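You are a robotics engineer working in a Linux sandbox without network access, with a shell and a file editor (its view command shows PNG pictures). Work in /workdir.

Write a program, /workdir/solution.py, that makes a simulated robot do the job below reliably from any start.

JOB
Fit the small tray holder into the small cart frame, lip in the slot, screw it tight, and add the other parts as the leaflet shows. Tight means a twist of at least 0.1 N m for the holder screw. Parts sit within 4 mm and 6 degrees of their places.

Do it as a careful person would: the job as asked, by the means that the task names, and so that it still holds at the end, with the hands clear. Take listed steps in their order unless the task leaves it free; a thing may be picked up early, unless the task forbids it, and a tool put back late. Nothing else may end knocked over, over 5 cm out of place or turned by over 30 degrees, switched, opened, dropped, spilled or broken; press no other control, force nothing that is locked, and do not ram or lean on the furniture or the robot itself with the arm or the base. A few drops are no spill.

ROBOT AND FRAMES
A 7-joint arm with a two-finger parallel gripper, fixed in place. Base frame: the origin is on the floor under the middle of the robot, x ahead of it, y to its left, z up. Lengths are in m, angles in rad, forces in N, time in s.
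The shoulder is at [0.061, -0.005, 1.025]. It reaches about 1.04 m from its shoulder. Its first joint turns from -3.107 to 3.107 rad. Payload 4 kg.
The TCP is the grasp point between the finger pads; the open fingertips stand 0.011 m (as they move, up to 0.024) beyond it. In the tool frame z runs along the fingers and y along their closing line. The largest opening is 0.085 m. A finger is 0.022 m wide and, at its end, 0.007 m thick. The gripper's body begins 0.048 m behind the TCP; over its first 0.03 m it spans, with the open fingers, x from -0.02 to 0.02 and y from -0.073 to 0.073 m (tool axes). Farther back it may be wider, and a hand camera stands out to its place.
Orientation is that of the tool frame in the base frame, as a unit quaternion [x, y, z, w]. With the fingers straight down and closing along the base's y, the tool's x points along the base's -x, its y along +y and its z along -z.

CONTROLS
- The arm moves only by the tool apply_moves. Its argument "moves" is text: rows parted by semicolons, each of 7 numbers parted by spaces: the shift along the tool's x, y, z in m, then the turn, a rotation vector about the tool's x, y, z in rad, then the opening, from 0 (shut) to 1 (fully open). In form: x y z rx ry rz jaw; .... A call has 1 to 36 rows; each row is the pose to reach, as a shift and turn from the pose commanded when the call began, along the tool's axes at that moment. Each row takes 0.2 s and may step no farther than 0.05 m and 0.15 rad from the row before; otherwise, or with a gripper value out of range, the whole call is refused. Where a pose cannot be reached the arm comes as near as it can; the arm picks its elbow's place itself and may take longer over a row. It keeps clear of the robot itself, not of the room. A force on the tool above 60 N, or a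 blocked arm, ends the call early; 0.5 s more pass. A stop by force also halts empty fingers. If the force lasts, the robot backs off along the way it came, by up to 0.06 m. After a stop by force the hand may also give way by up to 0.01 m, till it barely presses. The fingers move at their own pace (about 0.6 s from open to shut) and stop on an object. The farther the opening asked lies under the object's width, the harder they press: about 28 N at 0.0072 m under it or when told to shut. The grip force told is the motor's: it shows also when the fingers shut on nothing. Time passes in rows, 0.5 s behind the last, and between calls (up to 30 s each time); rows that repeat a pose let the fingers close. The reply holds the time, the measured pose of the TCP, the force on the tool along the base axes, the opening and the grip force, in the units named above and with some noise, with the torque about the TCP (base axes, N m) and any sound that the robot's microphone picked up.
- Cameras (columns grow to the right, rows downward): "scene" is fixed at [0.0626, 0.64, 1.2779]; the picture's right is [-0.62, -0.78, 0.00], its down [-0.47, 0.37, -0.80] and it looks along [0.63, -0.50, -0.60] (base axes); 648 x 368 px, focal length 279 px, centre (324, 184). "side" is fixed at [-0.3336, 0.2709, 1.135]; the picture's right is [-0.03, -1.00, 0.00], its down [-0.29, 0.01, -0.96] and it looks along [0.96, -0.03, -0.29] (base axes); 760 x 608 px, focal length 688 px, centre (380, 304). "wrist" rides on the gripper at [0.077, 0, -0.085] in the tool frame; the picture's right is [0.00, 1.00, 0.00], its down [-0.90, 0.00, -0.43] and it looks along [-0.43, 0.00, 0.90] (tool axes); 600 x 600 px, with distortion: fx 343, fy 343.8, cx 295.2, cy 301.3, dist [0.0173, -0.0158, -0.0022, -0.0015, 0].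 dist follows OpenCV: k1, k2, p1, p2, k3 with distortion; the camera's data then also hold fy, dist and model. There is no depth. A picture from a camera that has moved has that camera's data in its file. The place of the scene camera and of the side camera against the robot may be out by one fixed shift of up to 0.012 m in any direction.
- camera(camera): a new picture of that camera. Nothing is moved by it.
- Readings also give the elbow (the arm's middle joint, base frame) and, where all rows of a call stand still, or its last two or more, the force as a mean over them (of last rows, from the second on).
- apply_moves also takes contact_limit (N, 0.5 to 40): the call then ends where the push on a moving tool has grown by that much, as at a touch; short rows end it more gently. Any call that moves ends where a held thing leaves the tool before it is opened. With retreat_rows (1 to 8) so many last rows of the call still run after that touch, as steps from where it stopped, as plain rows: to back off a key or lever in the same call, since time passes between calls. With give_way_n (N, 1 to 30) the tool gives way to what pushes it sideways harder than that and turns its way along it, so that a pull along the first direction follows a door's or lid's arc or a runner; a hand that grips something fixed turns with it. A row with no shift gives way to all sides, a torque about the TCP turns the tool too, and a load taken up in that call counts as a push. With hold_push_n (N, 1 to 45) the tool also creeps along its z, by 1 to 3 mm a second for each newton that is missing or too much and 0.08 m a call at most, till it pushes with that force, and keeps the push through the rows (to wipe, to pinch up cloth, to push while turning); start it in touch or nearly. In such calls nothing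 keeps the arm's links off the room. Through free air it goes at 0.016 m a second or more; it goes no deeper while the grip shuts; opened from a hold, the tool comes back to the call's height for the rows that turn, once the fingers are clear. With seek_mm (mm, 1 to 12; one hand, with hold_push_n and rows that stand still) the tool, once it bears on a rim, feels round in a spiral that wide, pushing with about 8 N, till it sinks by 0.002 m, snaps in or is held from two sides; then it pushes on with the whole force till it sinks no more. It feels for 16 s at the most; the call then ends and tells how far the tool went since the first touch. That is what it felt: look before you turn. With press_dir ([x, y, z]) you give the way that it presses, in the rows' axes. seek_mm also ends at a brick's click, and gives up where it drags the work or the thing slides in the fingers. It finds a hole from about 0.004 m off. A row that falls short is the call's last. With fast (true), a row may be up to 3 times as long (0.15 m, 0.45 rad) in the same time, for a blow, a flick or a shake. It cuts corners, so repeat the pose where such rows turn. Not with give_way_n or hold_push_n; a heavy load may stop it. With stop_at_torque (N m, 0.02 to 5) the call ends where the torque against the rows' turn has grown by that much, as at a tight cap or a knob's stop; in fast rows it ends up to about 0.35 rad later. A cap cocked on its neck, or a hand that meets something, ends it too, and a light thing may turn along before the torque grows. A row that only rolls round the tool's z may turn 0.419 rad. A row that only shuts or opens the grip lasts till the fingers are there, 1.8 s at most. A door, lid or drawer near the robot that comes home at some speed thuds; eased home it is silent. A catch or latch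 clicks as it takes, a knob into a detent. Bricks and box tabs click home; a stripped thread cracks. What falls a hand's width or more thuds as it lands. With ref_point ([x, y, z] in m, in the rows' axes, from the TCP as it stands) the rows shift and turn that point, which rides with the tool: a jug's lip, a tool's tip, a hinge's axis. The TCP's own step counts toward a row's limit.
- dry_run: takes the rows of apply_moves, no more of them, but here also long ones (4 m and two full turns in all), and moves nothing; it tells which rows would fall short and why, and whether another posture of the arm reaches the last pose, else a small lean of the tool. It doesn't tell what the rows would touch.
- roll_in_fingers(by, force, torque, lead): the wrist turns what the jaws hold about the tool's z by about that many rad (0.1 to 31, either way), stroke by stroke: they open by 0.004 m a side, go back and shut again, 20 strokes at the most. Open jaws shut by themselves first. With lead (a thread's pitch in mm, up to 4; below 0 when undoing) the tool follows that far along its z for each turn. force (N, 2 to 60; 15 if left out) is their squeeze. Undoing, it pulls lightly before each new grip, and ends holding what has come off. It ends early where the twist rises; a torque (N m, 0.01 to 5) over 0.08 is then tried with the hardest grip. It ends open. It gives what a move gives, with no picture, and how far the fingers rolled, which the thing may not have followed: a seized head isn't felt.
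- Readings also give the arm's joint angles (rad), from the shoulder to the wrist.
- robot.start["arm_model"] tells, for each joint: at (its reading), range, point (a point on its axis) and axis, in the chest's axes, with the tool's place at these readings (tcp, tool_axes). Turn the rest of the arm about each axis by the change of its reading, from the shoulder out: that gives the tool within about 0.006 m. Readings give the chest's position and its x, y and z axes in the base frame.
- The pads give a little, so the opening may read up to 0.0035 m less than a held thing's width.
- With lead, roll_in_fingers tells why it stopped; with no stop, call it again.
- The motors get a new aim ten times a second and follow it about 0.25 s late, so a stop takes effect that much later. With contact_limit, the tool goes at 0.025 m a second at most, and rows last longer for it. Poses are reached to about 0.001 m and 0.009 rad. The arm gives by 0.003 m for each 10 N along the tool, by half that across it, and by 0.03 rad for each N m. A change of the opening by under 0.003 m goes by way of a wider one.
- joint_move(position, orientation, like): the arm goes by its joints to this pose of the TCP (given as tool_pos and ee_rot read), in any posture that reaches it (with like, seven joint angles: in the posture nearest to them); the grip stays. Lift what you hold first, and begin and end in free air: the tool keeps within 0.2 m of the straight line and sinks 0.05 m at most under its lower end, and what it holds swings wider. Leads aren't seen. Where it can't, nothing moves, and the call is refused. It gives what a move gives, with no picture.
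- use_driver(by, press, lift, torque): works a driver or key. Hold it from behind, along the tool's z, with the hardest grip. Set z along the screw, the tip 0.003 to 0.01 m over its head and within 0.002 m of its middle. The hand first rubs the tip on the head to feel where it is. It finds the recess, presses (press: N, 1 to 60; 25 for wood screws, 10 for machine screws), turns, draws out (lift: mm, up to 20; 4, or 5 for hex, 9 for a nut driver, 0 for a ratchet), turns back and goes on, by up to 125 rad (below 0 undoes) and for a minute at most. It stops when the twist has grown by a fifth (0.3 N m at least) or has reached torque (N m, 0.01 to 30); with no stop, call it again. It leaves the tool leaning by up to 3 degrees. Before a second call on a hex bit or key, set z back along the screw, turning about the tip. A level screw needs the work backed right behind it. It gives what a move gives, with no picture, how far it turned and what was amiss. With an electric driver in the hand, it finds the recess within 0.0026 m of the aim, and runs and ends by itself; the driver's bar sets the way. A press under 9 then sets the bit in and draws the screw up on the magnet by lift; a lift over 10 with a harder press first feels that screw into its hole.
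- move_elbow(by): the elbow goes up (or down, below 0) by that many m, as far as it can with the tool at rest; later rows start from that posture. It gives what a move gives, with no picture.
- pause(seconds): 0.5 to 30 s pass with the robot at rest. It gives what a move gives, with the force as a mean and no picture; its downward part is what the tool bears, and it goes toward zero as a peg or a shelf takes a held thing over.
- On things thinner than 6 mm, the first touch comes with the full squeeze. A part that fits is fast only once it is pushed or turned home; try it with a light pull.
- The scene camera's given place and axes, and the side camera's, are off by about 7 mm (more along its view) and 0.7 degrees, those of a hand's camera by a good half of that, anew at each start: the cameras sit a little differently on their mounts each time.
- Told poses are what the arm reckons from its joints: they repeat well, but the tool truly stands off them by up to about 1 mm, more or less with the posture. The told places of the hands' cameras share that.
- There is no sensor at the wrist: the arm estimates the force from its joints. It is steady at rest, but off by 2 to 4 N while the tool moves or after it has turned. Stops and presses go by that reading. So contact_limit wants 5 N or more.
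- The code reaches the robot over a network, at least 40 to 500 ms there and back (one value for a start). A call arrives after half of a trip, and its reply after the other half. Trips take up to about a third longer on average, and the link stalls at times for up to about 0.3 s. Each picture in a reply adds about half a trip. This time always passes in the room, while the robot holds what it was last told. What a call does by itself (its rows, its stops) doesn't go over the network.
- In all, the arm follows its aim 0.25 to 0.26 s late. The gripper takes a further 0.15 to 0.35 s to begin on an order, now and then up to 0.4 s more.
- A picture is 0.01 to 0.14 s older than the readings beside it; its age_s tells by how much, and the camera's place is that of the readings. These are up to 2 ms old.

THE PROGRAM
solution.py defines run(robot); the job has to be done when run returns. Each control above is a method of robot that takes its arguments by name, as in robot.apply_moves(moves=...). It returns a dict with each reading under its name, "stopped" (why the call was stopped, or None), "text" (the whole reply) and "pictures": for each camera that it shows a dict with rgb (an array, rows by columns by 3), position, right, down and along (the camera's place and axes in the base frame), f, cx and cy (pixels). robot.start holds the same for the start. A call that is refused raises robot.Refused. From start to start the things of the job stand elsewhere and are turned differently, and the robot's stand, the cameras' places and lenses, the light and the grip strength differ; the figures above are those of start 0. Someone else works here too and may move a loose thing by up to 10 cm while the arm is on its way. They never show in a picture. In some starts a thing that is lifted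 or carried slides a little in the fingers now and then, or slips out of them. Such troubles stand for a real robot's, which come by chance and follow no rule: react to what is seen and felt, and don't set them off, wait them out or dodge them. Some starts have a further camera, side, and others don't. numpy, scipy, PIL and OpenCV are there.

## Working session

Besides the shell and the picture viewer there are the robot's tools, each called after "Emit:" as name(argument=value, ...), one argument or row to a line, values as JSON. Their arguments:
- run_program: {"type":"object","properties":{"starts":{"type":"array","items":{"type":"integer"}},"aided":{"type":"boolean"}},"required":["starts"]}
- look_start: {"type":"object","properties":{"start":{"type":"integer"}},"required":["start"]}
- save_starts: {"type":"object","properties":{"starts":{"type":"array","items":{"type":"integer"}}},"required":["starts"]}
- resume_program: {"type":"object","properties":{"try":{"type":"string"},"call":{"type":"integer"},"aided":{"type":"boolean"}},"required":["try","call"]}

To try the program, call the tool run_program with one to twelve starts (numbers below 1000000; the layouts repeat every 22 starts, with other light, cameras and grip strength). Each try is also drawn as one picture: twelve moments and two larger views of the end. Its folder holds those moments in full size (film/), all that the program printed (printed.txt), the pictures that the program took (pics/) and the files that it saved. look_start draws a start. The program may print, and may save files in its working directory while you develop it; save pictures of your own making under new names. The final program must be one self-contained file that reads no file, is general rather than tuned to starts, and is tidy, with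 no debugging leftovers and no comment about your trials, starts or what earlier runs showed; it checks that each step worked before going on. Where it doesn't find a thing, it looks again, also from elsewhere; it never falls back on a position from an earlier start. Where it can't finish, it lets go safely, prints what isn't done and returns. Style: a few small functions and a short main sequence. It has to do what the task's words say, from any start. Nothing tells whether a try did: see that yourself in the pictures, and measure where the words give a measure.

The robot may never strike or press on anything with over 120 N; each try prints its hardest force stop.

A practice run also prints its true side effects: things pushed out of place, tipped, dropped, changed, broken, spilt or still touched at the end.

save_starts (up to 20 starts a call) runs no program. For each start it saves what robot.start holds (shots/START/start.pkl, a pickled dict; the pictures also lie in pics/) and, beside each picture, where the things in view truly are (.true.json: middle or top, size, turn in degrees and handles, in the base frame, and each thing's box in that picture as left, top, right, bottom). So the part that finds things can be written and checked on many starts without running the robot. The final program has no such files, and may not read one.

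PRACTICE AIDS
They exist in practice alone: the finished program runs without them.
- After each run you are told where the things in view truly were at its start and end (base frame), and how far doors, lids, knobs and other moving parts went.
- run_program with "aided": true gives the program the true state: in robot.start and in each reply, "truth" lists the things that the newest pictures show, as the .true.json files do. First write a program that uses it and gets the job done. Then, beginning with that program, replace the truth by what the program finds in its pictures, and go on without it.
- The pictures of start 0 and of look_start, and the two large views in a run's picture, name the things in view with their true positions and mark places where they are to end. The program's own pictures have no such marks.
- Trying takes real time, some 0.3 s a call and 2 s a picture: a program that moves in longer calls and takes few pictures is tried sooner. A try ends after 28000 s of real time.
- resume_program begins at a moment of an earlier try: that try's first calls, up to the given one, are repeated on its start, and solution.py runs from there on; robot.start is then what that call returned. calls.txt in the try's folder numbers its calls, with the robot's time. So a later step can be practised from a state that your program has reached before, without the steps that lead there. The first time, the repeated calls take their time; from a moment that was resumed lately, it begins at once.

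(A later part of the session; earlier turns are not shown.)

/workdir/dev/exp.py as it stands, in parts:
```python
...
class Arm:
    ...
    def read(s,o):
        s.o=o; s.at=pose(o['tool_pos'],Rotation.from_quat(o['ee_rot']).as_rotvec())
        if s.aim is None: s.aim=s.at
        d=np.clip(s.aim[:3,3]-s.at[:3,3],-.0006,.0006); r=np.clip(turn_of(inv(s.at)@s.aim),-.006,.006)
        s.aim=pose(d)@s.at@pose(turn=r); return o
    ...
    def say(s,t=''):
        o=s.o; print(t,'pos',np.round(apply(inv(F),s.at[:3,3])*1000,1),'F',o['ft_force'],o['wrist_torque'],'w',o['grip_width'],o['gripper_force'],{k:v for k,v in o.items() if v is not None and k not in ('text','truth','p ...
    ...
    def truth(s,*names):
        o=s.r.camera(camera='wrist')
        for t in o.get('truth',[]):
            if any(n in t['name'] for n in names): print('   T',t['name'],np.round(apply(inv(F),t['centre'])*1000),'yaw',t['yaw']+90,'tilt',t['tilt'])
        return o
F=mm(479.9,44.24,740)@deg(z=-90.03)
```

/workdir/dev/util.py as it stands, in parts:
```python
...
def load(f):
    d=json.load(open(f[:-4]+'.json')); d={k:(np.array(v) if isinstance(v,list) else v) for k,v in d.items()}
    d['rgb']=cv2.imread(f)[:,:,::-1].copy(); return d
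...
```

```bash
cd /workdir; ls dev runs; cat dev/p1_geom.py
```

```text
dev:
ba.py
base.py
dv.py
exp.py
geofit.py
mk.sh
mont.py
ov.py
p1_geom.py
p2_shapes.py
p3_view.py
util.py

runs:
002_start1
004_start10
005_start10
006_start10
007_start10
008_start10
009_start10
010_start10
011_start10
"""Assemble the grease catcher: holder, two screws, cup, foil, tray, strainer, clip."""
from functools import lru_cache

import cv2
import numpy as np
from scipy.spatial import ConvexHull
from scipy.spatial.transform import Rotation

MM = 0.001
DEG = np.pi / 180
BENCH_Z = 0.74
UP = np.array([0.0, 0.0, 1.0])


# ---------------------------------------------------------------- poses (4 x 4)

def pose(shift=(0, 0, 0), turn=(0, 0, 0)):
    T = np.eye(4)
    T[:3, :3] = Rotation.from_rotvec(np.array(turn, float)).as_matrix()
    T[:3, 3] = shift
    return T


def mm(x=0.0, y=0.0, z=0.0):
    return pose(np.array([x, y, z]) * MM)


def deg(x=0.0, y=0.0, z=0.0):
    return pose(turn=np.array([x, y, z]) * DEG)


def inv(T):
    return np.linalg.inv(T)


def apply(T, points):
    return np.asarray(points) @ T[:3, :3].T + T[:3, 3]


def turn_of(T):
    return Rotation.from_matrix(T[:3, :3]).as_rotvec()


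def norm(v):
    return np.linalg.norm(v, axis=-1)


def unit(v):
    return v / np.maximum(norm(v), 1e-12)[..., None]


def wrap(angle):
    return (angle + np.pi) % (2 * np.pi) - np.pi


# ---------------------------------------------------------------- shapes (drawn in mm)

def oblong(x0, x1, y0, y1, z):
    return [(x0, y0, z), (x1, y0, z), (x1, y1, z), (x0, y1, z)]


def box(x0, x1, y0, y1, z0, z1):
    return oblong(x0, x1, y0, y1, z0) + oblong(x0, x1, y0, y1, z1)


def rim(x, y, z):
    return oblong(-x, x, -y, y, z)


def ring(r, z, x=0.0, y=0.0):
    return [(x + r * np.cos(a), y + r * np.sin(a), z) for a in np.arange(24) * 15 * DEG]


def mirrored(*solids, axis=0):
    return list(solids) + [np.array(s) * (1 - 2 * np.eye(3)[axis]) for s in solids]


def hull_edges(hull):
    """The edges of a convex hull, each with the normals of its two faces."""
    normals = hull.equations[:, :3]
    for i, neighbours in enumerate(hull.neighbors):
        for k, j in enumerate(neighbours):
            if i < j and normals[i] @ normals[j] < 0.9999:
                a, b = hull.points[np.delete(hull.simplices[i], k)]
                yield a, b, normals[i], normals[j]


class Shape:
    """Convex solids. Pictures show the outline of `solids`, and `marks`, but not of `faint` solids."""

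    def __init__(self, solids=(), marks=(), faint=(), step=4.0):
        hulls = [ConvexHull(np.array(s, float) * MM) for s in list(solids) + list(faint)]
        self.solids = [h.points for h in hulls]
        self.planes = [np.unique(h.equations.round(7), axis=0) for h in hulls]
        rows = []
        for i, hull in enumerate(hulls):
            found = np.vstack([self.sample(*edge, step) for edge in hull_edges(hull)])
            points, _, a, b = np.hsplit(found, 4)
            seam = np.minimum(self.distance(points + (4 * a - b) * 5e-5), self.distance(points + (4 * b - a) * 5e-5))
            found[(seam < 0) | (i >= len(solids)), 6:] = 0
            rows.append(found)
        for mark in marks:
            mark = np.array(mark, float) * MM
            rows += [self.sample(a, b, UP, -UP, step) for a, b in zip(mark, np.roll(mark, -1, 0))]
        self.points, self.tangents, self.face_a, self.face_b = np.hsplit(np.vstack(rows), 4)
        self.middle = (self.points.min(0) + self.points.max(0)) / 2
        self.radius = norm(self.points - self.middle).max()

    @staticmethod
    def sample(a, b, face_a, face_b, step):
        n = max(1, round(norm(b - a) / (step * MM)))
        points = a + (b - a) * (np.arange(n)[:, None] + 0.5) / n
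        return np.hstack([points, np.tile(np.r_[unit(b - a), face_a, face_b], (n, 1))])

    def distance(self, points):
        """How far each point is outside the shape, at the least."""
        return np.min([(p[:, :3] @ points.T + p[:, 3:]).max(0) for p in self.planes], axis=0)

    def hides(self, points, eye, margin=-0.1 * MM):
        """Which points the shape hides from the eye."""
        hidden = np.zeros(len(points), bool)
        for p in self.planes:
            start = p[:, :3] @ points.T + p[:, 3:] - margin
            slope = p[:, :3] @ (eye - points).T + 1e-12
            cut = -start / slope
            enter = np.where(slope < 0, cut, 0).max(0)
            leave = np.where(slope > 0, cut, 0.9).min(0)
            hidden |= enter < leave
        return hidden

    def outline(self, eye):
        """Indices of the points that show as an edge from the eye."""
        sight = eye - self.points
        index = np.flatnonzero((sight * self.face_a).sum(1) * (sight * self.face_b).sum(1) < 0)
        return index[~self.hides(self.points[index], eye)]
```

```bash
cd /workdir; cat dev/p2_shapes.py dev/p3_view.py
```

```text
FRAME = Shape(
    [box(-120, 120, -115, -86, 81.7, 83.7), box(-120, 120, -115, -113, 57, 83.7),
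     box(-120, 120, 92.5, 115, 81.7, 83.7), box(-120, 120, 113, 115, 10.5, 83.7)]
    + mirrored(box(94.8, 120, -84.3, 84.3, 82, 84), box(118, 120, -100, 100, 10.5, 84),
               *mirrored(box(120, 122, 94, 117, 0, 110), box(99, 122, 115, 117, 0, 110), axis=1)),
    marks=[ring(3, 83.4, -58, -99), ring(3, 83.4, 58, -99), ring(4.1, 84, 106, 0), oblong(-21, 21, 101.2, 105.8, 83.4),
           [(26, 103.5, 83.7), (35.7, 109, 83.7), (35.7, 98, 83.7)]],
    faint=mirrored(*mirrored(box(122, 144, 94, 114, 0, 5), axis=1)))
HOLDER = Shape(
    [box(-85, 85, 78.3, 104.2, 37.7, 39.4), box(-85, 85, 78.3, 80, 37.7, 52.6)]
    + mirrored(box(-65.5, 65.5, 40.2, 48, 0, 1.5), axis=1)
    + mirrored(box(83.5, 85, -74, 80, 37.7, 57.3), box(65.5, 85, -80.7, 80, 37.7, 39.4),
               box(46.3, 85, -111.2, -80.7, 37.7, 39.4), box(68.4, 83, -79.5, -78, 37.7, 46),
               box(64, 65.5, -48, 48, 0, 39.4), box(50.5, 65.5, -48, 48, 0, 1.5)),
    marks=[ring(4, 39.2, -58, -99.2), ring(4, 39.2, 58, -99.2), oblong(-72.5, -32, 86.4, 98.5, 39.4)],
    faint=[box(-19, 19, 102.7, 104.2, 26, 38)])
CUP = Shape([box(-55, 55, -45, 45, 28.3, 30), rim(40.7, 31.5, 0) + rim(48.3, 38.3, 28.3)], marks=[rim(46.8, 36.8, 30)])
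FOIL = Shape(marks=[rim(48.5, 38.5, 33), rim(42.7, 32.7, 33)],
             faint=[box(-48.5, 48.5, -38.5, 38.5, 32, 33), rim(38.3, 28.3, 0) + rim(43.5, 33.5, 32)])
TRAY = Shape([box(-23.2, 23.2, -73.2, -62.8, 22, 45.3)],
             marks=[rim(81, 76, 31), rim(60.7, 57.6, 21.9), rim(38, 36, 2.2), ring(10.3, 2.2)],
             faint=[box(-38, 38, -36, 36, 0, 1.5)] + mirrored(box(60.7, 81, -76, 76, 20.5, 21.9), box(80, 81, -76, 76, 21, 31))
             + mirrored(box(-81, 81, 57.6, 76, 20.5, 21.9), box(-81, 81, 75, 76, 21, 31), axis=1))
SCREW = Shape([ring(5.2, 16.2) + ring(5.2, 20.5) + ring(4, 21.8), ring(3, 0) + ring(3, 16.2)], step=1.5)
STRAINER = Shape([ring(20, 7) + ring(20, 9), ring(6.6, 9) + ring(6.6, 27) + ring(5.8, 28)],
                 faint=[ring(8, 0) + ring(8, 7)], step=2)
CLIP = Shape([box(-8.7, 8.7, -13.7, 13.7, 8.6, 17), ring(3.3, 0) + ring(3.3, 8.6)]
             + mirrored(box(-8.7, 8.7, 8, 13.7, 17, 34.5), box(-8.7, 8.7, 5, 13.7, 29.3, 34.5), axis=1), step=2)


BLOCK = Shape(marks=[rim(100.3, 26.3, 14), ring(9.8, 14, 68), ring(4.2, 14, 18), ring(3, 14, -28), ring(3, 14, -72)],
              faint=[box(-100, 100, -26, 26, 0, 14)])
# ---------------------------------------------------------------- fitting shapes to pictures

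class View:
    """One picture. `mount` is how the camera truly sits against its told place."""

    def __init__(self, picture, mount, blockers=()):
        self.told = np.eye(4)
        self.told[:3] = np.column_stack([picture[k] for k in ("right", "down", "along", "position")])
        self.mount, self.blockers = mount, list(blockers)
        self.focal = np.array([picture["f"], picture.get("fy", picture["f"])])
        self.centre = np.array([picture["cx"], picture["cy"]])
        self.dist = np.array(picture.get("dist", np.zeros(5)), float)
        self.rgb = np.asarray(picture["rgb"])
        red, green, blue = cv2.split(np.log(cv2.GaussianBlur(self.rgb.astype(np.float32), (0, 0), 0.7) + 25))
        self.tones = cv2.merge([np.exp((red + green + blue) / 3) / 130, 2 * (red - green), 2 * (green - blue)])

    @property
    def camera(self):
        return self.told @ self.mount

    def project(self, points, camera=None):
        """Pixels of points; those behind or far beside the camera land outside the picture."""
        local = apply(inv(self.camera if camera is None else camera), points)
        x, y = np.moveaxis(np.clip(local[..., :2] / np.maximum(local[..., 2:], 1e-6), -1.5, 1.5), -1, 0)
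        k1, k2, p1, p2, k3 = self.dist
        r = x * x + y * y
        gain = 1 + np.minimum(r, 2) * (k1 + np.minimum(r, 2) * (k2 + np.minimum(r, 2) * k3))
        bent = [x * gain + 2 * p1 * x * y + p2 * (r + 2 * x * x), y * gain + p1 * (r + 2 * y * y) + 2 * p2 * x * y]
        return np.stack(bent, -1) * self.focal + self.centre

    def sees(self, points, others=()):
        pixels = self.project(points)
        seen = ((pixels > 4) & (pixels < np.array(self.rgb.shape[1::-1]) - 5)).all(-1)
        for shape, T in self.blockers + list(others):
            seen[seen] = ~shape.hides(apply(inv(T), points[seen]), apply(inv(T), self.camera[:3, 3]))
        return seen

    def edges(self, shape, T, reach, others=()):
        """Outline points, their normals in the picture, and the place and strength of the edge found near each."""
        index = shape.outline(apply(inv(T), self.camera[:3, 3]))
        index = index[self.sees(apply(T, shape.points[index]), others)]
        points = shape.points[index]
        if not len(index):
            return points, np.zeros((0, 2)), np.zeros((0, 2)), np.zeros(0)
        pixels = self.project(apply(T, points))
        along = unit(self.project(apply(T, points + shape.tangents[index] * 0.1 * MM)) - pixels)
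        across = along[:, ::-1] * [1, -1]
        offsets = np.arange(-2 * reach - 3, 2 * reach + 4) / 2
        lines = pixels[:, None] + offsets[:, None] * across[:, None]
        profile = np.mean([sample(self.tones, lines + k * along[:, None]) for k in (-1.5, 0, 1.5)], axis=0)
        slope = norm(profile[:, 2:] - profile[:, :-2])
        before, here, after, offsets = slope[:, :-2], slope[:, 1:-1], slope[:, 2:], offsets[2:-2]
        peaks = here * ((here >= before) & (here > after))
        best = np.arange(len(index)), (np.sqrt(peaks) * np.exp(-0.5 * (offsets / reach) ** 2)).argmax(1)
        fine = 0.25 * (after - before)[best] / np.maximum((2 * here - before - after)[best], 1e-6)
        shift = offsets[best[1]] + np.clip(fine, -0.25, 0.25)
        return points, across, pixels + shift[:, None] * across, peaks[best]


def sample(image, pixels):
    return cv2.remap(image, pixels.astype(np.float32), None, cv2.INTER_LINEAR, borderMode=cv2.BORDER_REPLICATE)


ON_BENCH = (10, 10, 0.01, 0.001, 0.001, 10)
RIGID = (1e-4,) * 6


def fit(shape, T, views, play=ON_BENCH, others=(), reaches=(8, 8, 5, 5, 3, 3, 2, 2), mount_play=RIGID):
    """Lay a shape's outline on the edges in the views; returns its pose and the share of outline confirmed.

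    `play` is how far the pose may be off (mm along, degrees about the base axes), and `mount_play`
    the same for the camera on its mount, which is corrected in place.
    """
    scale = np.r_[play, mount_play] * np.tile(np.repeat([MM, DEG], 3), 2)
    total, share = np.zeros(12), 0.0
    for reach in reaches:
        middle = apply(T, shape.middle)
        slopes, misses, strengths = [], [], []
        for view in views:
            points, across, found, strength = view.edges(shape, T, reach, others)
            points, camera = apply(T, points), view.camera
            pixels = view.project(points)
            push = np.stack([((view.project(points + e * 1e-5) - pixels) * across).sum(1) / 1e-5 for e in np.eye(3)], 1)
            slopes.append(np.hstack([push, np.cross(points - middle, push), -push @ camera[:3, :3],
                                     -np.cross(points - camera[:3, 3], push) @ camera[:3, :3]]))
            misses.append(((found - pixels) * across).sum(1))
            strengths.append(strength)
        slope, miss, strength = np.vstack(slopes) * scale, np.concatenate(misses), np.concatenate(strengths)
        if len(miss) < 10:
            return T, 0.0
        weight = np.clip(strength / 0.08, 0, 1) ** 2 / (1 + (3 * miss / reach) ** 2)
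        step = np.linalg.solve((slope.T * weight) @ slope + np.eye(12), (slope.T * weight) @ miss - total)
        total += step
        step *= scale
        T = pose(middle + step[:3], step[3:6]) @ pose(-middle) @ T
        views[0].mount[:] = views[0].mount @ pose(step[6:9], step[9:])
        share = np.mean((abs(miss) < 1.2) & (strength > 0.035))
    return T, share
```

```bash
cd /workdir; cat dev/dv.py dev/exp.py dev/mk.sh; sed -n '/^def run/,$p' solution.py; cat runs/011_start10/calls.txt | tail -25; tail -c 3000 runs/011_start10/printed.txt
```

```text
import sys,glob,json,pickle,time; sys.path.insert(0,'/workdir/dev')
from util import load,save,gam
from mont import mont
for _f in sorted(glob.glob('/workdir/dev/p[0-9]*_*.py')): exec(compile(open(_f).read(),_f,'exec'))
np.set_printoptions(suppress=True,precision=2,linewidth=170)
def P6(T): return np.r_[T[:3,3]*1000,turn_of(T)/DEG]
def overlay(v,items,crop=None,s=2,g=0.7,others=()):
    im=cv2.resize(gam(v.rgb,g)[:,:,::-1],None,fx=s,fy=s,interpolation=cv2.INTER_CUBIC); allp=[]
    for sh,T in items:
        i=sh.outline(apply(inv(T),v.camera[:3,3])); P=apply(T,sh.points[i]); P=P[v.sees(P,others)]
        for u in (v.project(P)+.5)*s-.5: cv2.circle(im,(int(u[0]*8),int(u[1]*8)),7,(0,255,0),-1,cv2.LINE_AA,3); allp.append(u)
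    if crop:
        c=(np.min(allp,0)+np.max(allp,0))/2 if allp else (300*s,200*s); im=cv2.getRectSubPix(im,crop,(float(int(c[0]))+.5,float(int(c[1]))+.5))
    return im
def edge_report(sh,T,views,minn=12,others=()):
    G={}
    for v in views:
        pts,ac,fo,st=v.edges(sh,T,3,others); px=v.project(apply(T,pts)); miss=((fo-px)*ac).sum(1)
        push=np.stack([((v.project(apply(T,pts+e*1e-5))-px)*ac).sum(1)/1e-2 for e in np.eye(3)],1)
        for p,a,m,s in zip(pts,push,miss,st):
            t=sh.tangents[norm(sh.points-p).argmin()]
            if abs(t).max()<0.9999 or s<0.04: continue
            k=tuple('*' if abs(t[i])>.5 else '%.1f'%(p[i]*1000) for i in range(3)); G.setdefault(k,[]).append(np.r_[a,m])
    for k in sorted(G):
        A=np.array(G[k])
        if len(A)<minn: continue
        w=np.ones(len(A))
        for _ in range(6):
            H=(A[:,:3].T*w)@A[:,:3]+np.eye(3)*0.01*len(A); x=np.linalg.solve(H,(A[:,:3].T*w)@A[:,3]); w=1/(1+((A[:,3]-A[:,:3]@x)/.5)**2)
        print('   %-22s n=%d'%(','.join(k),len(A)),x.round(1),end='\n')
def heading(T):
    q=Rotation.from_matrix(T[:3,:3]@np.diag([1.,-1,-1])).as_quat(); return wrap(2*np.arctan2(q[2],q[3]))
def az(T): return np.arctan2(T[1,3]+0.005,T[0,3]-0.061)
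def down(h): return deg(z=h)@deg(x=180)
class Arm:
    def __init__(s,robot):
        s.r=robot; s.aim=None; s.read(robot.start if 'tool_pos' in robot.start else robot.pause(seconds=0.5)); s.w=s.o['grip_width'] if s.o['gripper_force']<2 else 0
    def read(s,o):
        s.o=o; s.at=pose(o['tool_pos'],Rotation.from_quat(o['ee_rot']).as_rotvec())
        if s.aim is None: s.aim=s.at
        d=np.clip(s.aim[:3,3]-s.at[:3,3],-.0006,.0006); r=np.clip(turn_of(inv(s.at)@s.aim),-.006,.006)
        s.aim=pose(d)@s.at@pose(turn=r); return o
    def rows(s,poses,**kw):
        rel=[inv(s.aim)@T for T in poses]; s.aim=poses[-1]
        return s.read(s.r.apply_moves(moves=';'.join(' '.join('%.6f'%v for v in (*T[:3,3],*turn_of(T),min(1,s.w/.085))) for T in rel),**kw))
    def go(s,G,step=0.035,say=False,**kw):
        for _ in range(8):
            A=s.aim; h0=heading(A);h1=heading(G); t0=turn_of(inv(down(h0/DEG))@A); t1=turn_of(inv(down(h1/DEG))@G)
            q7=s.o['joint angles'][6]; h0=az(A)+q7+wrap(h0-az(A)-q7); h1=az(G)+wrap(h1-az(G))
            if abs(wrap(h1-h0))<0.05: h1=h0+wrap(h1-h0)
            n=max(1,int(np.ceil(max(norm(G[:3,3]-A[:3,3])/step,np.hypot(h1-h0,norm(t1-t0))/0.125))))
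            poses=[pose(A[:3,3]+(G[:3,3]-A[:3,3])*u)@down((h0+(h1-h0)*u)/DEG)@pose(turn=t0+(t1-t0)*u) for u in np.arange(1,n+1)/n]
            o=s.rows(poses[:22],**kw)
            if n<=22 or o['stopped']: break
        e=s.at[:3,3]-G[:3,3]
        if say or o['stopped'] or norm(e)>.0015: s.say('go err %s'%np.round(e*1000,1))
        return o
    def say(s,t=''):
        o=s.o; print(t,'pos',np.round(apply(inv(F),s.at[:3,3])*1000,1),'F',o['ft_force'],o['wrist_torque'],'w',o['grip_width'],o['gripper_force'],{k:v for k,v in o.items() if v is not None and k not in ('text','truth','pictures','elbow','chest axes','chest position','joint angles','ee_rot',"joints allow a turn about the tool's z of",'tool_pos','ft_force','wrist_torque','grip_width','gripper_force','mean force','stops so far')})
    def jaw(s,w,say=True):
        s.w=w*MM; s.rows([s.aim])
        if say: s.say('jaw %s'%w)
    def home(s,G):
        a=az(G); s.aim=G; s.read(s.r.joint_move(position=G[:3,3].tolist(),orientation=Rotation.from_matrix(G[:3,:3]).as_quat().tolist(),like=[float(a),0.3,0,1.4,0,1.4,float(wrap(heading(G)-a))]))
    def over(s,G,z=0.93):
        s.go(mm(z=max(0,z-s.aim[2,3])*1000)@s.aim); s.go(mm(z=(z-G[2,3])*1000)@G)
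    def truth(s,*names):
        o=s.r.camera(camera='wrist')
        for t in o.get('truth',[]):
            if any(n in t['name'] for n in names): print('   T',t['name'],np.round(apply(inv(F),t['centre'])*1000),'yaw',t['yaw']+90,'tilt',t['tilt'])
        return o
F=mm(479.9,44.24,740)@deg(z=-90.03)
cat /workdir/dev/p1_geom.py /workdir/dev/exp.py - > /workdir/solution.py
def run(robot):
    a=Arm(robot); a.jaw(24)
    G=mm(327.6,92,740+17.5+24.5)@down(0); a.over(G); a.go(mm(z=15)@G); a.go(G,.005,True); a.jaw(0)
    G=F@mm(-58,-99,86+42)@down(0); a.over(G); a.go(mm(z=3)@G); a.truth('r screw'); a.say('above')
    a.go(mm(z=-12)@G,.001,True,contact_limit=6); a.truth('r screw')
    a.read(robot.roll_in_fingers(by=6.3,force=15,torque=0.2,lead=1.0)); a.say('roll'); print(a.o['text']); a.truth('r screw')
    for k in range(2):
        a.read(robot.roll_in_fingers(by=25,force=15,torque=0.2,lead=1.0)); a.say('roll'); a.truth('r screw')
    robot.pause(seconds=.5)
39 70.3 s apply_moves
40 70.6 s camera
41 73.4 s apply_moves
42 73.6 s camera
43 75.0 s pause
44 76.3 s apply_moves
45 77.2 s apply_moves
46 82.3 s apply_moves
47 83.2 s apply_moves
48 84.8 s apply_moves
49 86.3 s apply_moves
50 87.6 s apply_moves
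51 89.3 s apply_moves
52 92.7 s apply_moves
53 94.0 s apply_moves
54 94.2 s camera
55 98.0 s apply_moves
56 98.2 s camera
57 131.3 s roll_in_fingers
58 131.5 s camera
59 192.2 s roll_in_fingers
60 192.4 s camera
61 259.6 s roll_in_fingers
62 259.9 s camera
63 261.2 s pause
jaw 24 pos [  0.2 -38.8 179.7] F [-0.9, -2.6, 0.3] [0.5, 0.09, -0.03] w 0.0235 0.1 {'clock': 76.3}
go err [-0.5  0.   0.4] pos [ -47.7 -152.8   42.4] F [-1.3, 0.2, -3.0] [0.1, -0.32, -0.04] w 0.0235 0.0 {'clock': 86.3}
jaw 0 pos [ -47.7 -153.    42.3] F [-1.4, -0.2, -3.7] [0.16, -0.4, 0.0] w 0.0104 24.7 {'clock': 87.6}
   T holder screw [ -58. -100.  100.] yaw 14.0 tilt 1
above pos [-58.3 -98.8 131.2] F [-0.2, -1.3, -2.3] [0.25, -0.12, -0.16] w 0.0104 24.7 {'clock': 94.0}
go err [-0.1  0.2  3.4] pos [-58.2 -99.1 119.4] F [-1.1, -1.1, 0.2] [0.05, -0.04, -0.03] w 0.0104 24.7 {'stopped': "stopped in row 15: the force on the tool changed by as much as was asked; the commanded pose now lies on the row's line, as far along as the tool got", 'clock': 98.0, 'stopped in row 15': "the force on the tool changed by as much as was asked; the commanded pose now lies on the row's line, as far along as the tool got"}
   T holder screw [ -58. -100.   88.] yaw 14.0 tilt 1
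roll pos [-57.5 -99.5 117.5] F [-0.8, -0.3, -0.5] [0.06, -0.03, -0.04] w 0.0165 0.1 {'clock': 131.3, 'fingers rolled': 6.301, 'strokes': 4}
clock: 131.3
tool_pos: [0.3804, 0.1018, 0.8575]
ee_rot: [-0.702, 0.712, 0.001, 0.001]
ft_force: [-0.8, -0.3, -0.5]
mean force: [-0.96, -0.41, -0.62]
wrist_torque: [0.06, -0.03, -0.04]
grip_width: 0.0165
gripper_force: 0.1
joint angles: [0.787, 0.4, 0.634, 2.157, -0.377, 0.691, -1.482]
elbow: [0.1831, 0.1139, 1.4109]
chest position: [-0.0001, 0.0001, 1.0246]
chest axes: [[1.0, 0.0, 0.0], [0.0, 1.0, 0.0], [0.0, 0.0, 1.0]]
fingers rolled: 6.301
strokes: 4
   T holder screw [ -58. -100.   85.] yaw 24.0 tilt 0
roll pos [-57.4 -99.7 115.1] F [-1.2, -3.4, -0.3] [0.33, 0.28, 0.11] w 0.0171 0.1 {'clock': 192.2, 'fingers rolled': 14.661, 'strokes': 6}
   T holder screw [ -58. -100.   83.] yaw 265.0 tilt 0
roll pos [-57.4 -99.3 113.6] F [-1.7, -5.6, 0.7] [0.56, 0.27, 0.08] w 0.0165 0.1 {'clock': 259.6, 'fingers rolled': 12.566, 'strokes': 6}
   T holder screw [ -58. -100.   81.] yaw -78.0 tilt 0
```

```bash
cd /workdir; sh dev/mk.sh <<'E'
def run(robot):
    a=Arm(robot)
    for k in range(3):
        a.read(robot.roll_in_fingers(by=12,force=15,torque=0.2,lead=1.0)); a.say('roll'); print(a.o['text'][-500:]); a.truth('r screw')
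        if a.o['stopped']: break
    robot.pause(seconds=.5)
E
```

```text
(no output)
```

Emit:
resume_program(
  try="011_start10",
  call=63,
  aided=true,
)

```text
start 10: the program ran to its end; ended at 296 s after 3 calls; force stops 0; side effects: none; picture: runs/012_start10/film.png
truly, at the start (base frame, m): small tray holder middle [0.406, 0.334, 0.769], turned -85.0 degrees; grease cup middle [0.37, -0.215, 0.755], turned 115.0 degrees; foil insert middle [0.32, -0.361, 0.756], turned -65.0 degrees; small drip tray middle [0.575, -0.264, 0.763], turned 178.0 degrees; drain strainer middle [0.622, 0.126, 0.754], turned 5.0 degrees; holder screw middle [0.327, 0.092, 0.751], turned 14.0 degrees; holder screw middle [0.488, 0.088, 0.751], turned 43.0 degrees; hose clip middle [0.745, 0.313, 0.757], turned 63.0 degrees; grease catcher leaflet middle [0.818, 0.044, 0.873], turned -90.0 degrees
truly, at the end (base frame, m): small tray holder middle [0.476, 0.045, 0.816], turned -90.0 degrees; grease cup middle [0.37, -0.215, 0.755], turned 115.0 degrees; foil insert middle [0.32, -0.361, 0.756], turned -65.0 degrees; small drip tray middle [0.575, -0.264, 0.763], turned 178.0 degrees; holder screw middle [0.38, 0.102, 0.82], turned -84.0 degrees; hose clip middle [0.745, 0.313, 0.757], turned 63.0 degrees; cross screwdriver middle [0.528, 0.497, 0.755], turned -18.0 degrees; grease catcher leaflet middle [0.818, 0.044, 0.873], turned -90.0 degrees
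roll pos [-57.3 -99.1 112. ] F [-0.1, -0.8, -0.1] [-0.03, 0.32, 0.13] w 0.0165 0.1 {'stopped': 'it turns too hard, or the strokes slip, at about 0.12 N m', 'clock': 294.1, 'fingers rolled': 1.798, 'strokes': 3}
s: [0.3808, 0.1016, 0.852]
ee_rot: [-0.14, 0.99, 0.009, -0.003]
ft_force: [-0.1, -0.8, -0.1]
mean force: [0.05, -0.86, -0.05]
wrist_torque: [-0.03, 0.32, 0.13]
grip_width: 0.0165
gripper_force: 0.1
joint angles: [1.016, 0.522, 1.005, 2.168, -0.658, 0.798, -2.44]
elbow: [0.1801, 0.1781, 1.3871]
chest position: [-0.0001, 0.0001, 1.0246]
chest axes: [[1.0, 0.0, 0.0], [0.0, 1.0, 0.0], [0.0, 0.0, 1.0]]
fingers rolled: 1.798
strokes: 3
stopped: it turns too hard, or the strokes slip, at about 0.12 N m
   T holder screw [ -58. -100.   80.] yaw 6.0 tilt 0
```

```bash
cd /workdir; sh dev/mk.sh <<'E'
def run(robot):
    a=Arm(robot)
    o=a.truth('r screw'); print([t for t in o['truth'] if 'screw' in t['name']])
    for tq in (0.02,0.04,0.06,0.08,0.09,0.1,0.11,0.12,0.14,0.3):
        a.read(robot.roll_in_fingers(by=12,force=15 if tq<.05 else 60,torque=tq,lead=1.0)); a.say('roll %s'%tq); a.truth('r screw')
    robot.pause(seconds=.5)
E
```

```text
(no output)
```

Emit:
resume_program(
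  try="011_start10",
  call=63,
  aided=true,
)

```text
start 10: the program ran to its end; ended at 467 s after 22 calls; force stops 0; side effects: gc holder is still touched; picture: runs/013_start10/film.png
truly, at the start (base frame, m): small tray holder middle [0.406, 0.334, 0.769], turned -85.0 degrees; grease cup middle [0.37, -0.215, 0.755], turned 115.0 degrees; foil insert middle [0.32, -0.361, 0.756], turned -65.0 degrees; small drip tray middle [0.575, -0.264, 0.763], turned 178.0 degrees; drain strainer middle [0.622, 0.126, 0.754], turned 5.0 degrees; holder screw middle [0.327, 0.092, 0.751], turned 14.0 degrees; holder screw middle [0.488, 0.088, 0.751], turned 43.0 degrees; hose clip middle [0.745, 0.313, 0.757], turned 63.0 degrees; grease catcher leaflet middle [0.818, 0.044, 0.873], turned -90.0 degrees
truly, at the end (base frame, m): small tray holder middle [0.477, 0.044, 0.816], turned -90.0 degrees; grease cup middle [0.37, -0.215, 0.755], turned 115.0 degrees; foil insert middle [0.32, -0.361, 0.756], turned -65.0 degrees; small drip tray middle [0.575, -0.264, 0.763], turned 178.0 degrees; holder screw middle [0.38, 0.102, 0.82], turned -86.0 degrees; hose clip middle [0.745, 0.313, 0.757], turned 63.0 degrees; cross screwdriver middle [0.528, 0.497, 0.755], turned -18.0 degrees; grease catcher leaflet middle [0.818, 0.044, 0.873], turned -90.0 degrees
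.3, -0.6] [-0.2, 0.05, 0.0] w 0.0171 0.1 {'stopped': 'the twist at the wrist rose to the torque asked for', 'clock': 295.3, 'fingers rolled': 0.995, 'strokes': 4}
   T holder screw [ -58. -100.   80.] yaw 22.0 tilt 0
roll 0.04 pos [-57.6 -99.1 111.8] F [0.2, 0.8, 1.1] [-0.21, 0.05, -0.06] w 0.0171 0.1 {'stopped': 'the twist at the wrist rose to the torque asked for', 'clock': 307.1, 'fingers rolled': 0.035, 'strokes': 2}
   T holder screw [ -58. -100.   80.] yaw 20.0 tilt 0
roll 0.06 pos [-57.7 -99.1 111.8] F [-1.2, -0.8, -0.9] [0.07, -0.1, 0.02] w 0.0165 0.1 {'stopped': 'the twist at the wrist rose to the torque asked for', 'clock': 320.6, 'fingers rolled': 0.035, 'strokes': 2}
   T holder screw [ -58. -100.   80.] yaw 18.0 tilt 0
roll 0.08 pos [-57.5 -99.1 111.9] F [0.0, -0.4, -1.1] [0.0, 0.03, 0.08] w 0.0171 0.1 {'stopped': 'the twist at the wrist rose to the torque asked for', 'clock': 333.6, 'fingers rolled': 0.035, 'strokes': 2}
   T holder screw [ -58. -100.   80.] yaw 11.0 tilt 0
roll 0.09 pos [-57.2 -99.4 112. ] F [-0.4, -3.0, 1.0] [0.31, 0.36, 0.05] w 0.0165 0.0 {'stopped': 'the twist at the wrist rose to the torque asked for', 'clock': 350.8, 'fingers rolled': 1.257, 'strokes': 3}
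   T holder screw [ -58. -100.   80.] yaw 7.0 tilt 0
roll 0.1 pos [-57.3 -99.5 112. ] F [0.6, 0.1, 0.2] [-0.18, 0.12, -0.08] w 0.0171 0.0 {'stopped': 'the twist at the wrist rose to the torque asked for', 'clock': 396.8, 'fingers rolled': 4.608, 'strokes': 4}
   T holder screw [ -58. -100.   80.] yaw 5.0 tilt 0
roll 0.11 pos [-57.4 -99.3 112. ] F [0.0, -0.5, 0.4] [-0.05, 0.14, -0.04] w 0.0165 0.0 {'stopped': 'the twist at the wrist rose to the torque asked for', 'clock': 413.8, 'fingers rolled': 0.768, 'strokes': 2}
   T holder screw [ -58. -100.   80.] yaw 4.0 tilt 0
roll 0.12 pos [-81.9 -92.6 115.5] F [-0.3, -0.6, 0.4] [0.04, 0.0, -0.09] w 0.0 19.2 {'stopped': 'the grip shut on nothing', 'clock': 459.7, 'fingers rolled': 1.745, 'strokes': 2}
   T holder screw [ -58. -100.   80.] yaw 4.0 tilt 0
roll 0.14 pos [-81.9 -92.6 115.5] F [0.0, -0.6, 0.7] [0.03, 0.06, -0.09] w 0.0 19.5 {'stopped': 'the jaws are shut, and hold nothing', 'clock': 462.3, 'fingers rolled': 0.0, 'strokes': 0}
   T holder screw [ -58. -100.   80.] yaw 4.0 tilt 0
roll 0.3 pos [-81.9 -92.6 115.5] F [0.1, -0.6, 0.5] [-0.01, 0.06, -0.09] w 0.0 19.3 {'stopped': 'the jaws are shut, and hold nothing', 'clock': 464.8, 'fingers rolled': 0.0, 'strokes': 0}
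   T holder screw [ -58. -100.   80.] yaw 4.0 tilt 0
```

```bash
cd /workdir; cat runs/013_start10/printed.txt; ls runs/013_start10/pics | head -30
```

```text
   T holder screw [ -58. -100.   80.] yaw 85.0 tilt 0
[{'name': 'holder screw', 'centre': [0.38, 0.102, 0.82], 'size': [0.011, 0.011, 0.022], 'yaw': -5.0, 'tilt': 0, 'foot_top_z': [0.809, 0.831]}, {'name': 'cross screwdriver', 'centre': [0.528, 0.497, 0.755], 'size': [0.204, 0.034, 0.031], 'yaw': -18.0, 'tilt': 0, 'foot_top_z': [0.74, 0.771], 'handles': [[0.474, 0.514, 0.755]]}]
roll 0.02 pos [-57.4 -99.1 111.9] F [0.8, 1.3, -0.6] [-0.2, 0.05, 0.0] w 0.0171 0.1 {'stopped': 'the twist at the wrist rose to the torque asked for', 'clock': 295.3, 'fingers rolled': 0.995, 'strokes': 4}
   T holder screw [ -58. -100.   80.] yaw 22.0 tilt 0
roll 0.04 pos [-57.6 -99.1 111.8] F [0.2, 0.8, 1.1] [-0.21, 0.05, -0.06] w 0.0171 0.1 {'stopped': 'the twist at the wrist rose to the torque asked for', 'clock': 307.1, 'fingers rolled': 0.035, 'strokes': 2}
   T holder screw [ -58. -100.   80.] yaw 20.0 tilt 0
roll 0.06 pos [-57.7 -99.1 111.8] F [-1.2, -0.8, -0.9] [0.07, -0.1, 0.02] w 0.0165 0.1 {'stopped': 'the twist at the wrist rose to the torque asked for', 'clock': 320.6, 'fingers rolled': 0.035, 'strokes': 2}
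   T holder screw [ -58. -100.   80.] yaw 18.0 tilt 0
roll 0.08 pos [-57.5 -99.1 111.9] F [0.0, -0.4, -1.1] [0.0, 0.03, 0.08] w 0.0171 0.1 {'stopped': 'the twist at the wrist rose to the torque asked for', 'clock': 333.6, 'fingers rolled': 0.035, 'strokes': 2}
   T holder screw [ -58. -100.   80.] yaw 11.0 tilt 0
roll 0.09 pos [-57.2 -99.4 112. ] F [-0.4, -3.0, 1.0] [0.31, 0.36, 0.05] w 0.0165 0.0 {'stopped': 'the twist at the wrist rose to the torque asked for', 'clock': 350.8, 'fingers rolled': 1.257, 'strokes': 3}
   T holder screw [ -58. -100.   80.] yaw 7.0 tilt 0
roll 0.1 pos [-57.3 -99.5 112. ] F [0.6, 0.1, 0.2] [-0.18, 0.12, -0.08] w 0.0171 0.0 {'stopped': 'the twist at the wrist rose to the torque asked for', 'clock': 396.8, 'fingers rolled': 4.608, 'strokes': 4}
   T holder screw [ -58. -100.   80.] yaw 5.0 tilt 0
roll 0.11 pos [-57.4 -99.3 112. ] F [0.0, -0.5, 0.4] [-0.05, 0.14, -0.04] w 0.0165 0.0 {'stopped': 'the twist at the wrist rose to the torque asked for', 'clock': 413.8, 'fingers rolled': 0.768, 'strokes': 2}
   T holder screw [ -58. -100.   80.] yaw 4.0 tilt 0
roll 0.12 pos [-81.9 -92.6 115.5] F [-0.3, -0.6, 0.4] [0.04, 0.0, -0.09] w 0.0 19.2 {'stopped': 'the grip shut on nothing', 'clock': 459.7, 'fingers rolled': 1.745, 'strokes': 2}
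   T holder screw [ -58. -100.   80.] yaw 4.0 tilt 0
roll 0.14 pos [-81.9 -92.6 115.5] F [0.0, -0.6, 0.7] [0.03, 0.06, -0.09] w 0.0 19.5 {'stopped': 'the jaws are shut, and hold nothing', 'clock': 462.3, 'fingers rolled': 0.0, 'strokes': 0}
   T holder screw [ -58. -100.   80.] yaw 4.0 tilt 0
roll 0.3 pos [-81.9 -92.6 115.5] F [0.1, -0.6, 0.5] [-0.01, 0.06, -0.09] w 0.0 19.3 {'stopped': 'the jaws are shut, and hold nothing', 'clock': 464.8, 'fingers rolled': 0.0, 'strokes': 0}
   T holder screw [ -58. -100.   80.] yaw 4.0 tilt 0
086_wrist.json
086_wrist.png
089_wrist.json
089_wrist.png
091_wrist.json
091_wrist.png
094_wrist.json
094_wrist.png
096_wrist.json
096_wrist.png
099_wrist.json
099_wrist.png
102_wrist.json
102_wrist.png
104_wrist.json
104_wrist.png
107_wrist.json
107_wrist.png
109_wrist.json
109_wrist.png
111_wrist.json
111_wrist.png
```

```bash
cd /workdir
python3 - <<'E'
import json,glob,numpy as np
for s in range(40):
    T={}
    for f in glob.glob(f'shots/{s}/pics/*.true.json'):
        d=json.load(open(f))
        for t in (d if isinstance(d,list) else d.get('things',d)):
            T[t['name']]=t
    t=T.get('cross screwdriver'); l=T.get('grease catcher leaflet')
    if t and l:
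        a=np.radians(l['yaw']); R=np.array([[np.cos(a),np.sin(a)],[-np.sin(a),np.cos(a)]]); F=np.array(l['centre'][:2])-R[1]*0.338
        h=np.array(t['handles'][0][:2]); c=np.array(t['centre'][:2])
        print(s,'frame',F.round(2),l['yaw'],'driver',t['centre'],t['yaw'],t['tilt'],t['size'],'in frame',(R@(c-F)*1000).round(),(t['yaw']-l['yaw'])%360,'handle r',np.hypot(h[0]-.061,h[1]).round(2),'az',np.degrees(np.arctan2(h[1],h[0]-.061)).round())
    else: print(s,t and t['centre'],l and l['centre'])
E
grep -l screwdriver runs/*/pics/*.json | head
```

```text
0 None None
1 None None
2 None None
3 None None
4 [0.528, 0.242, 0.755] None
5 None None
6 [0.487, 0.283, 0.755] None
7 None None
8 None [0.604, 0.586, 0.873]
9 None [0.788, -0.278, 0.873]
10 None [0.818, 0.044, 0.873]
11 None None
12 None None
13 [0.467, 0.324, 0.755] None
14 [0.623, 0.014, 0.755] None
15 None [0.867, -0.257, 0.873]
16 None None
17 None None
18 None None
19 [0.629, 0.188, 0.755] None
20 None None
21 None None
22 None None
23 None None
24 [0.222, 0.392, 0.755] None
25 None [0.561, -0.602, 0.873]
26 None None
27 [0.556, 0.29, 0.755] None
28 None None
29 None None
30 None None
31 [0.4, 0.206, 0.755] None
32 None None
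33 None None
34 None None
35 [0.467, 0.324, 0.755] None
36 [0.623, 0.014, 0.755] None
37 None None
38 None None
39 None None
```

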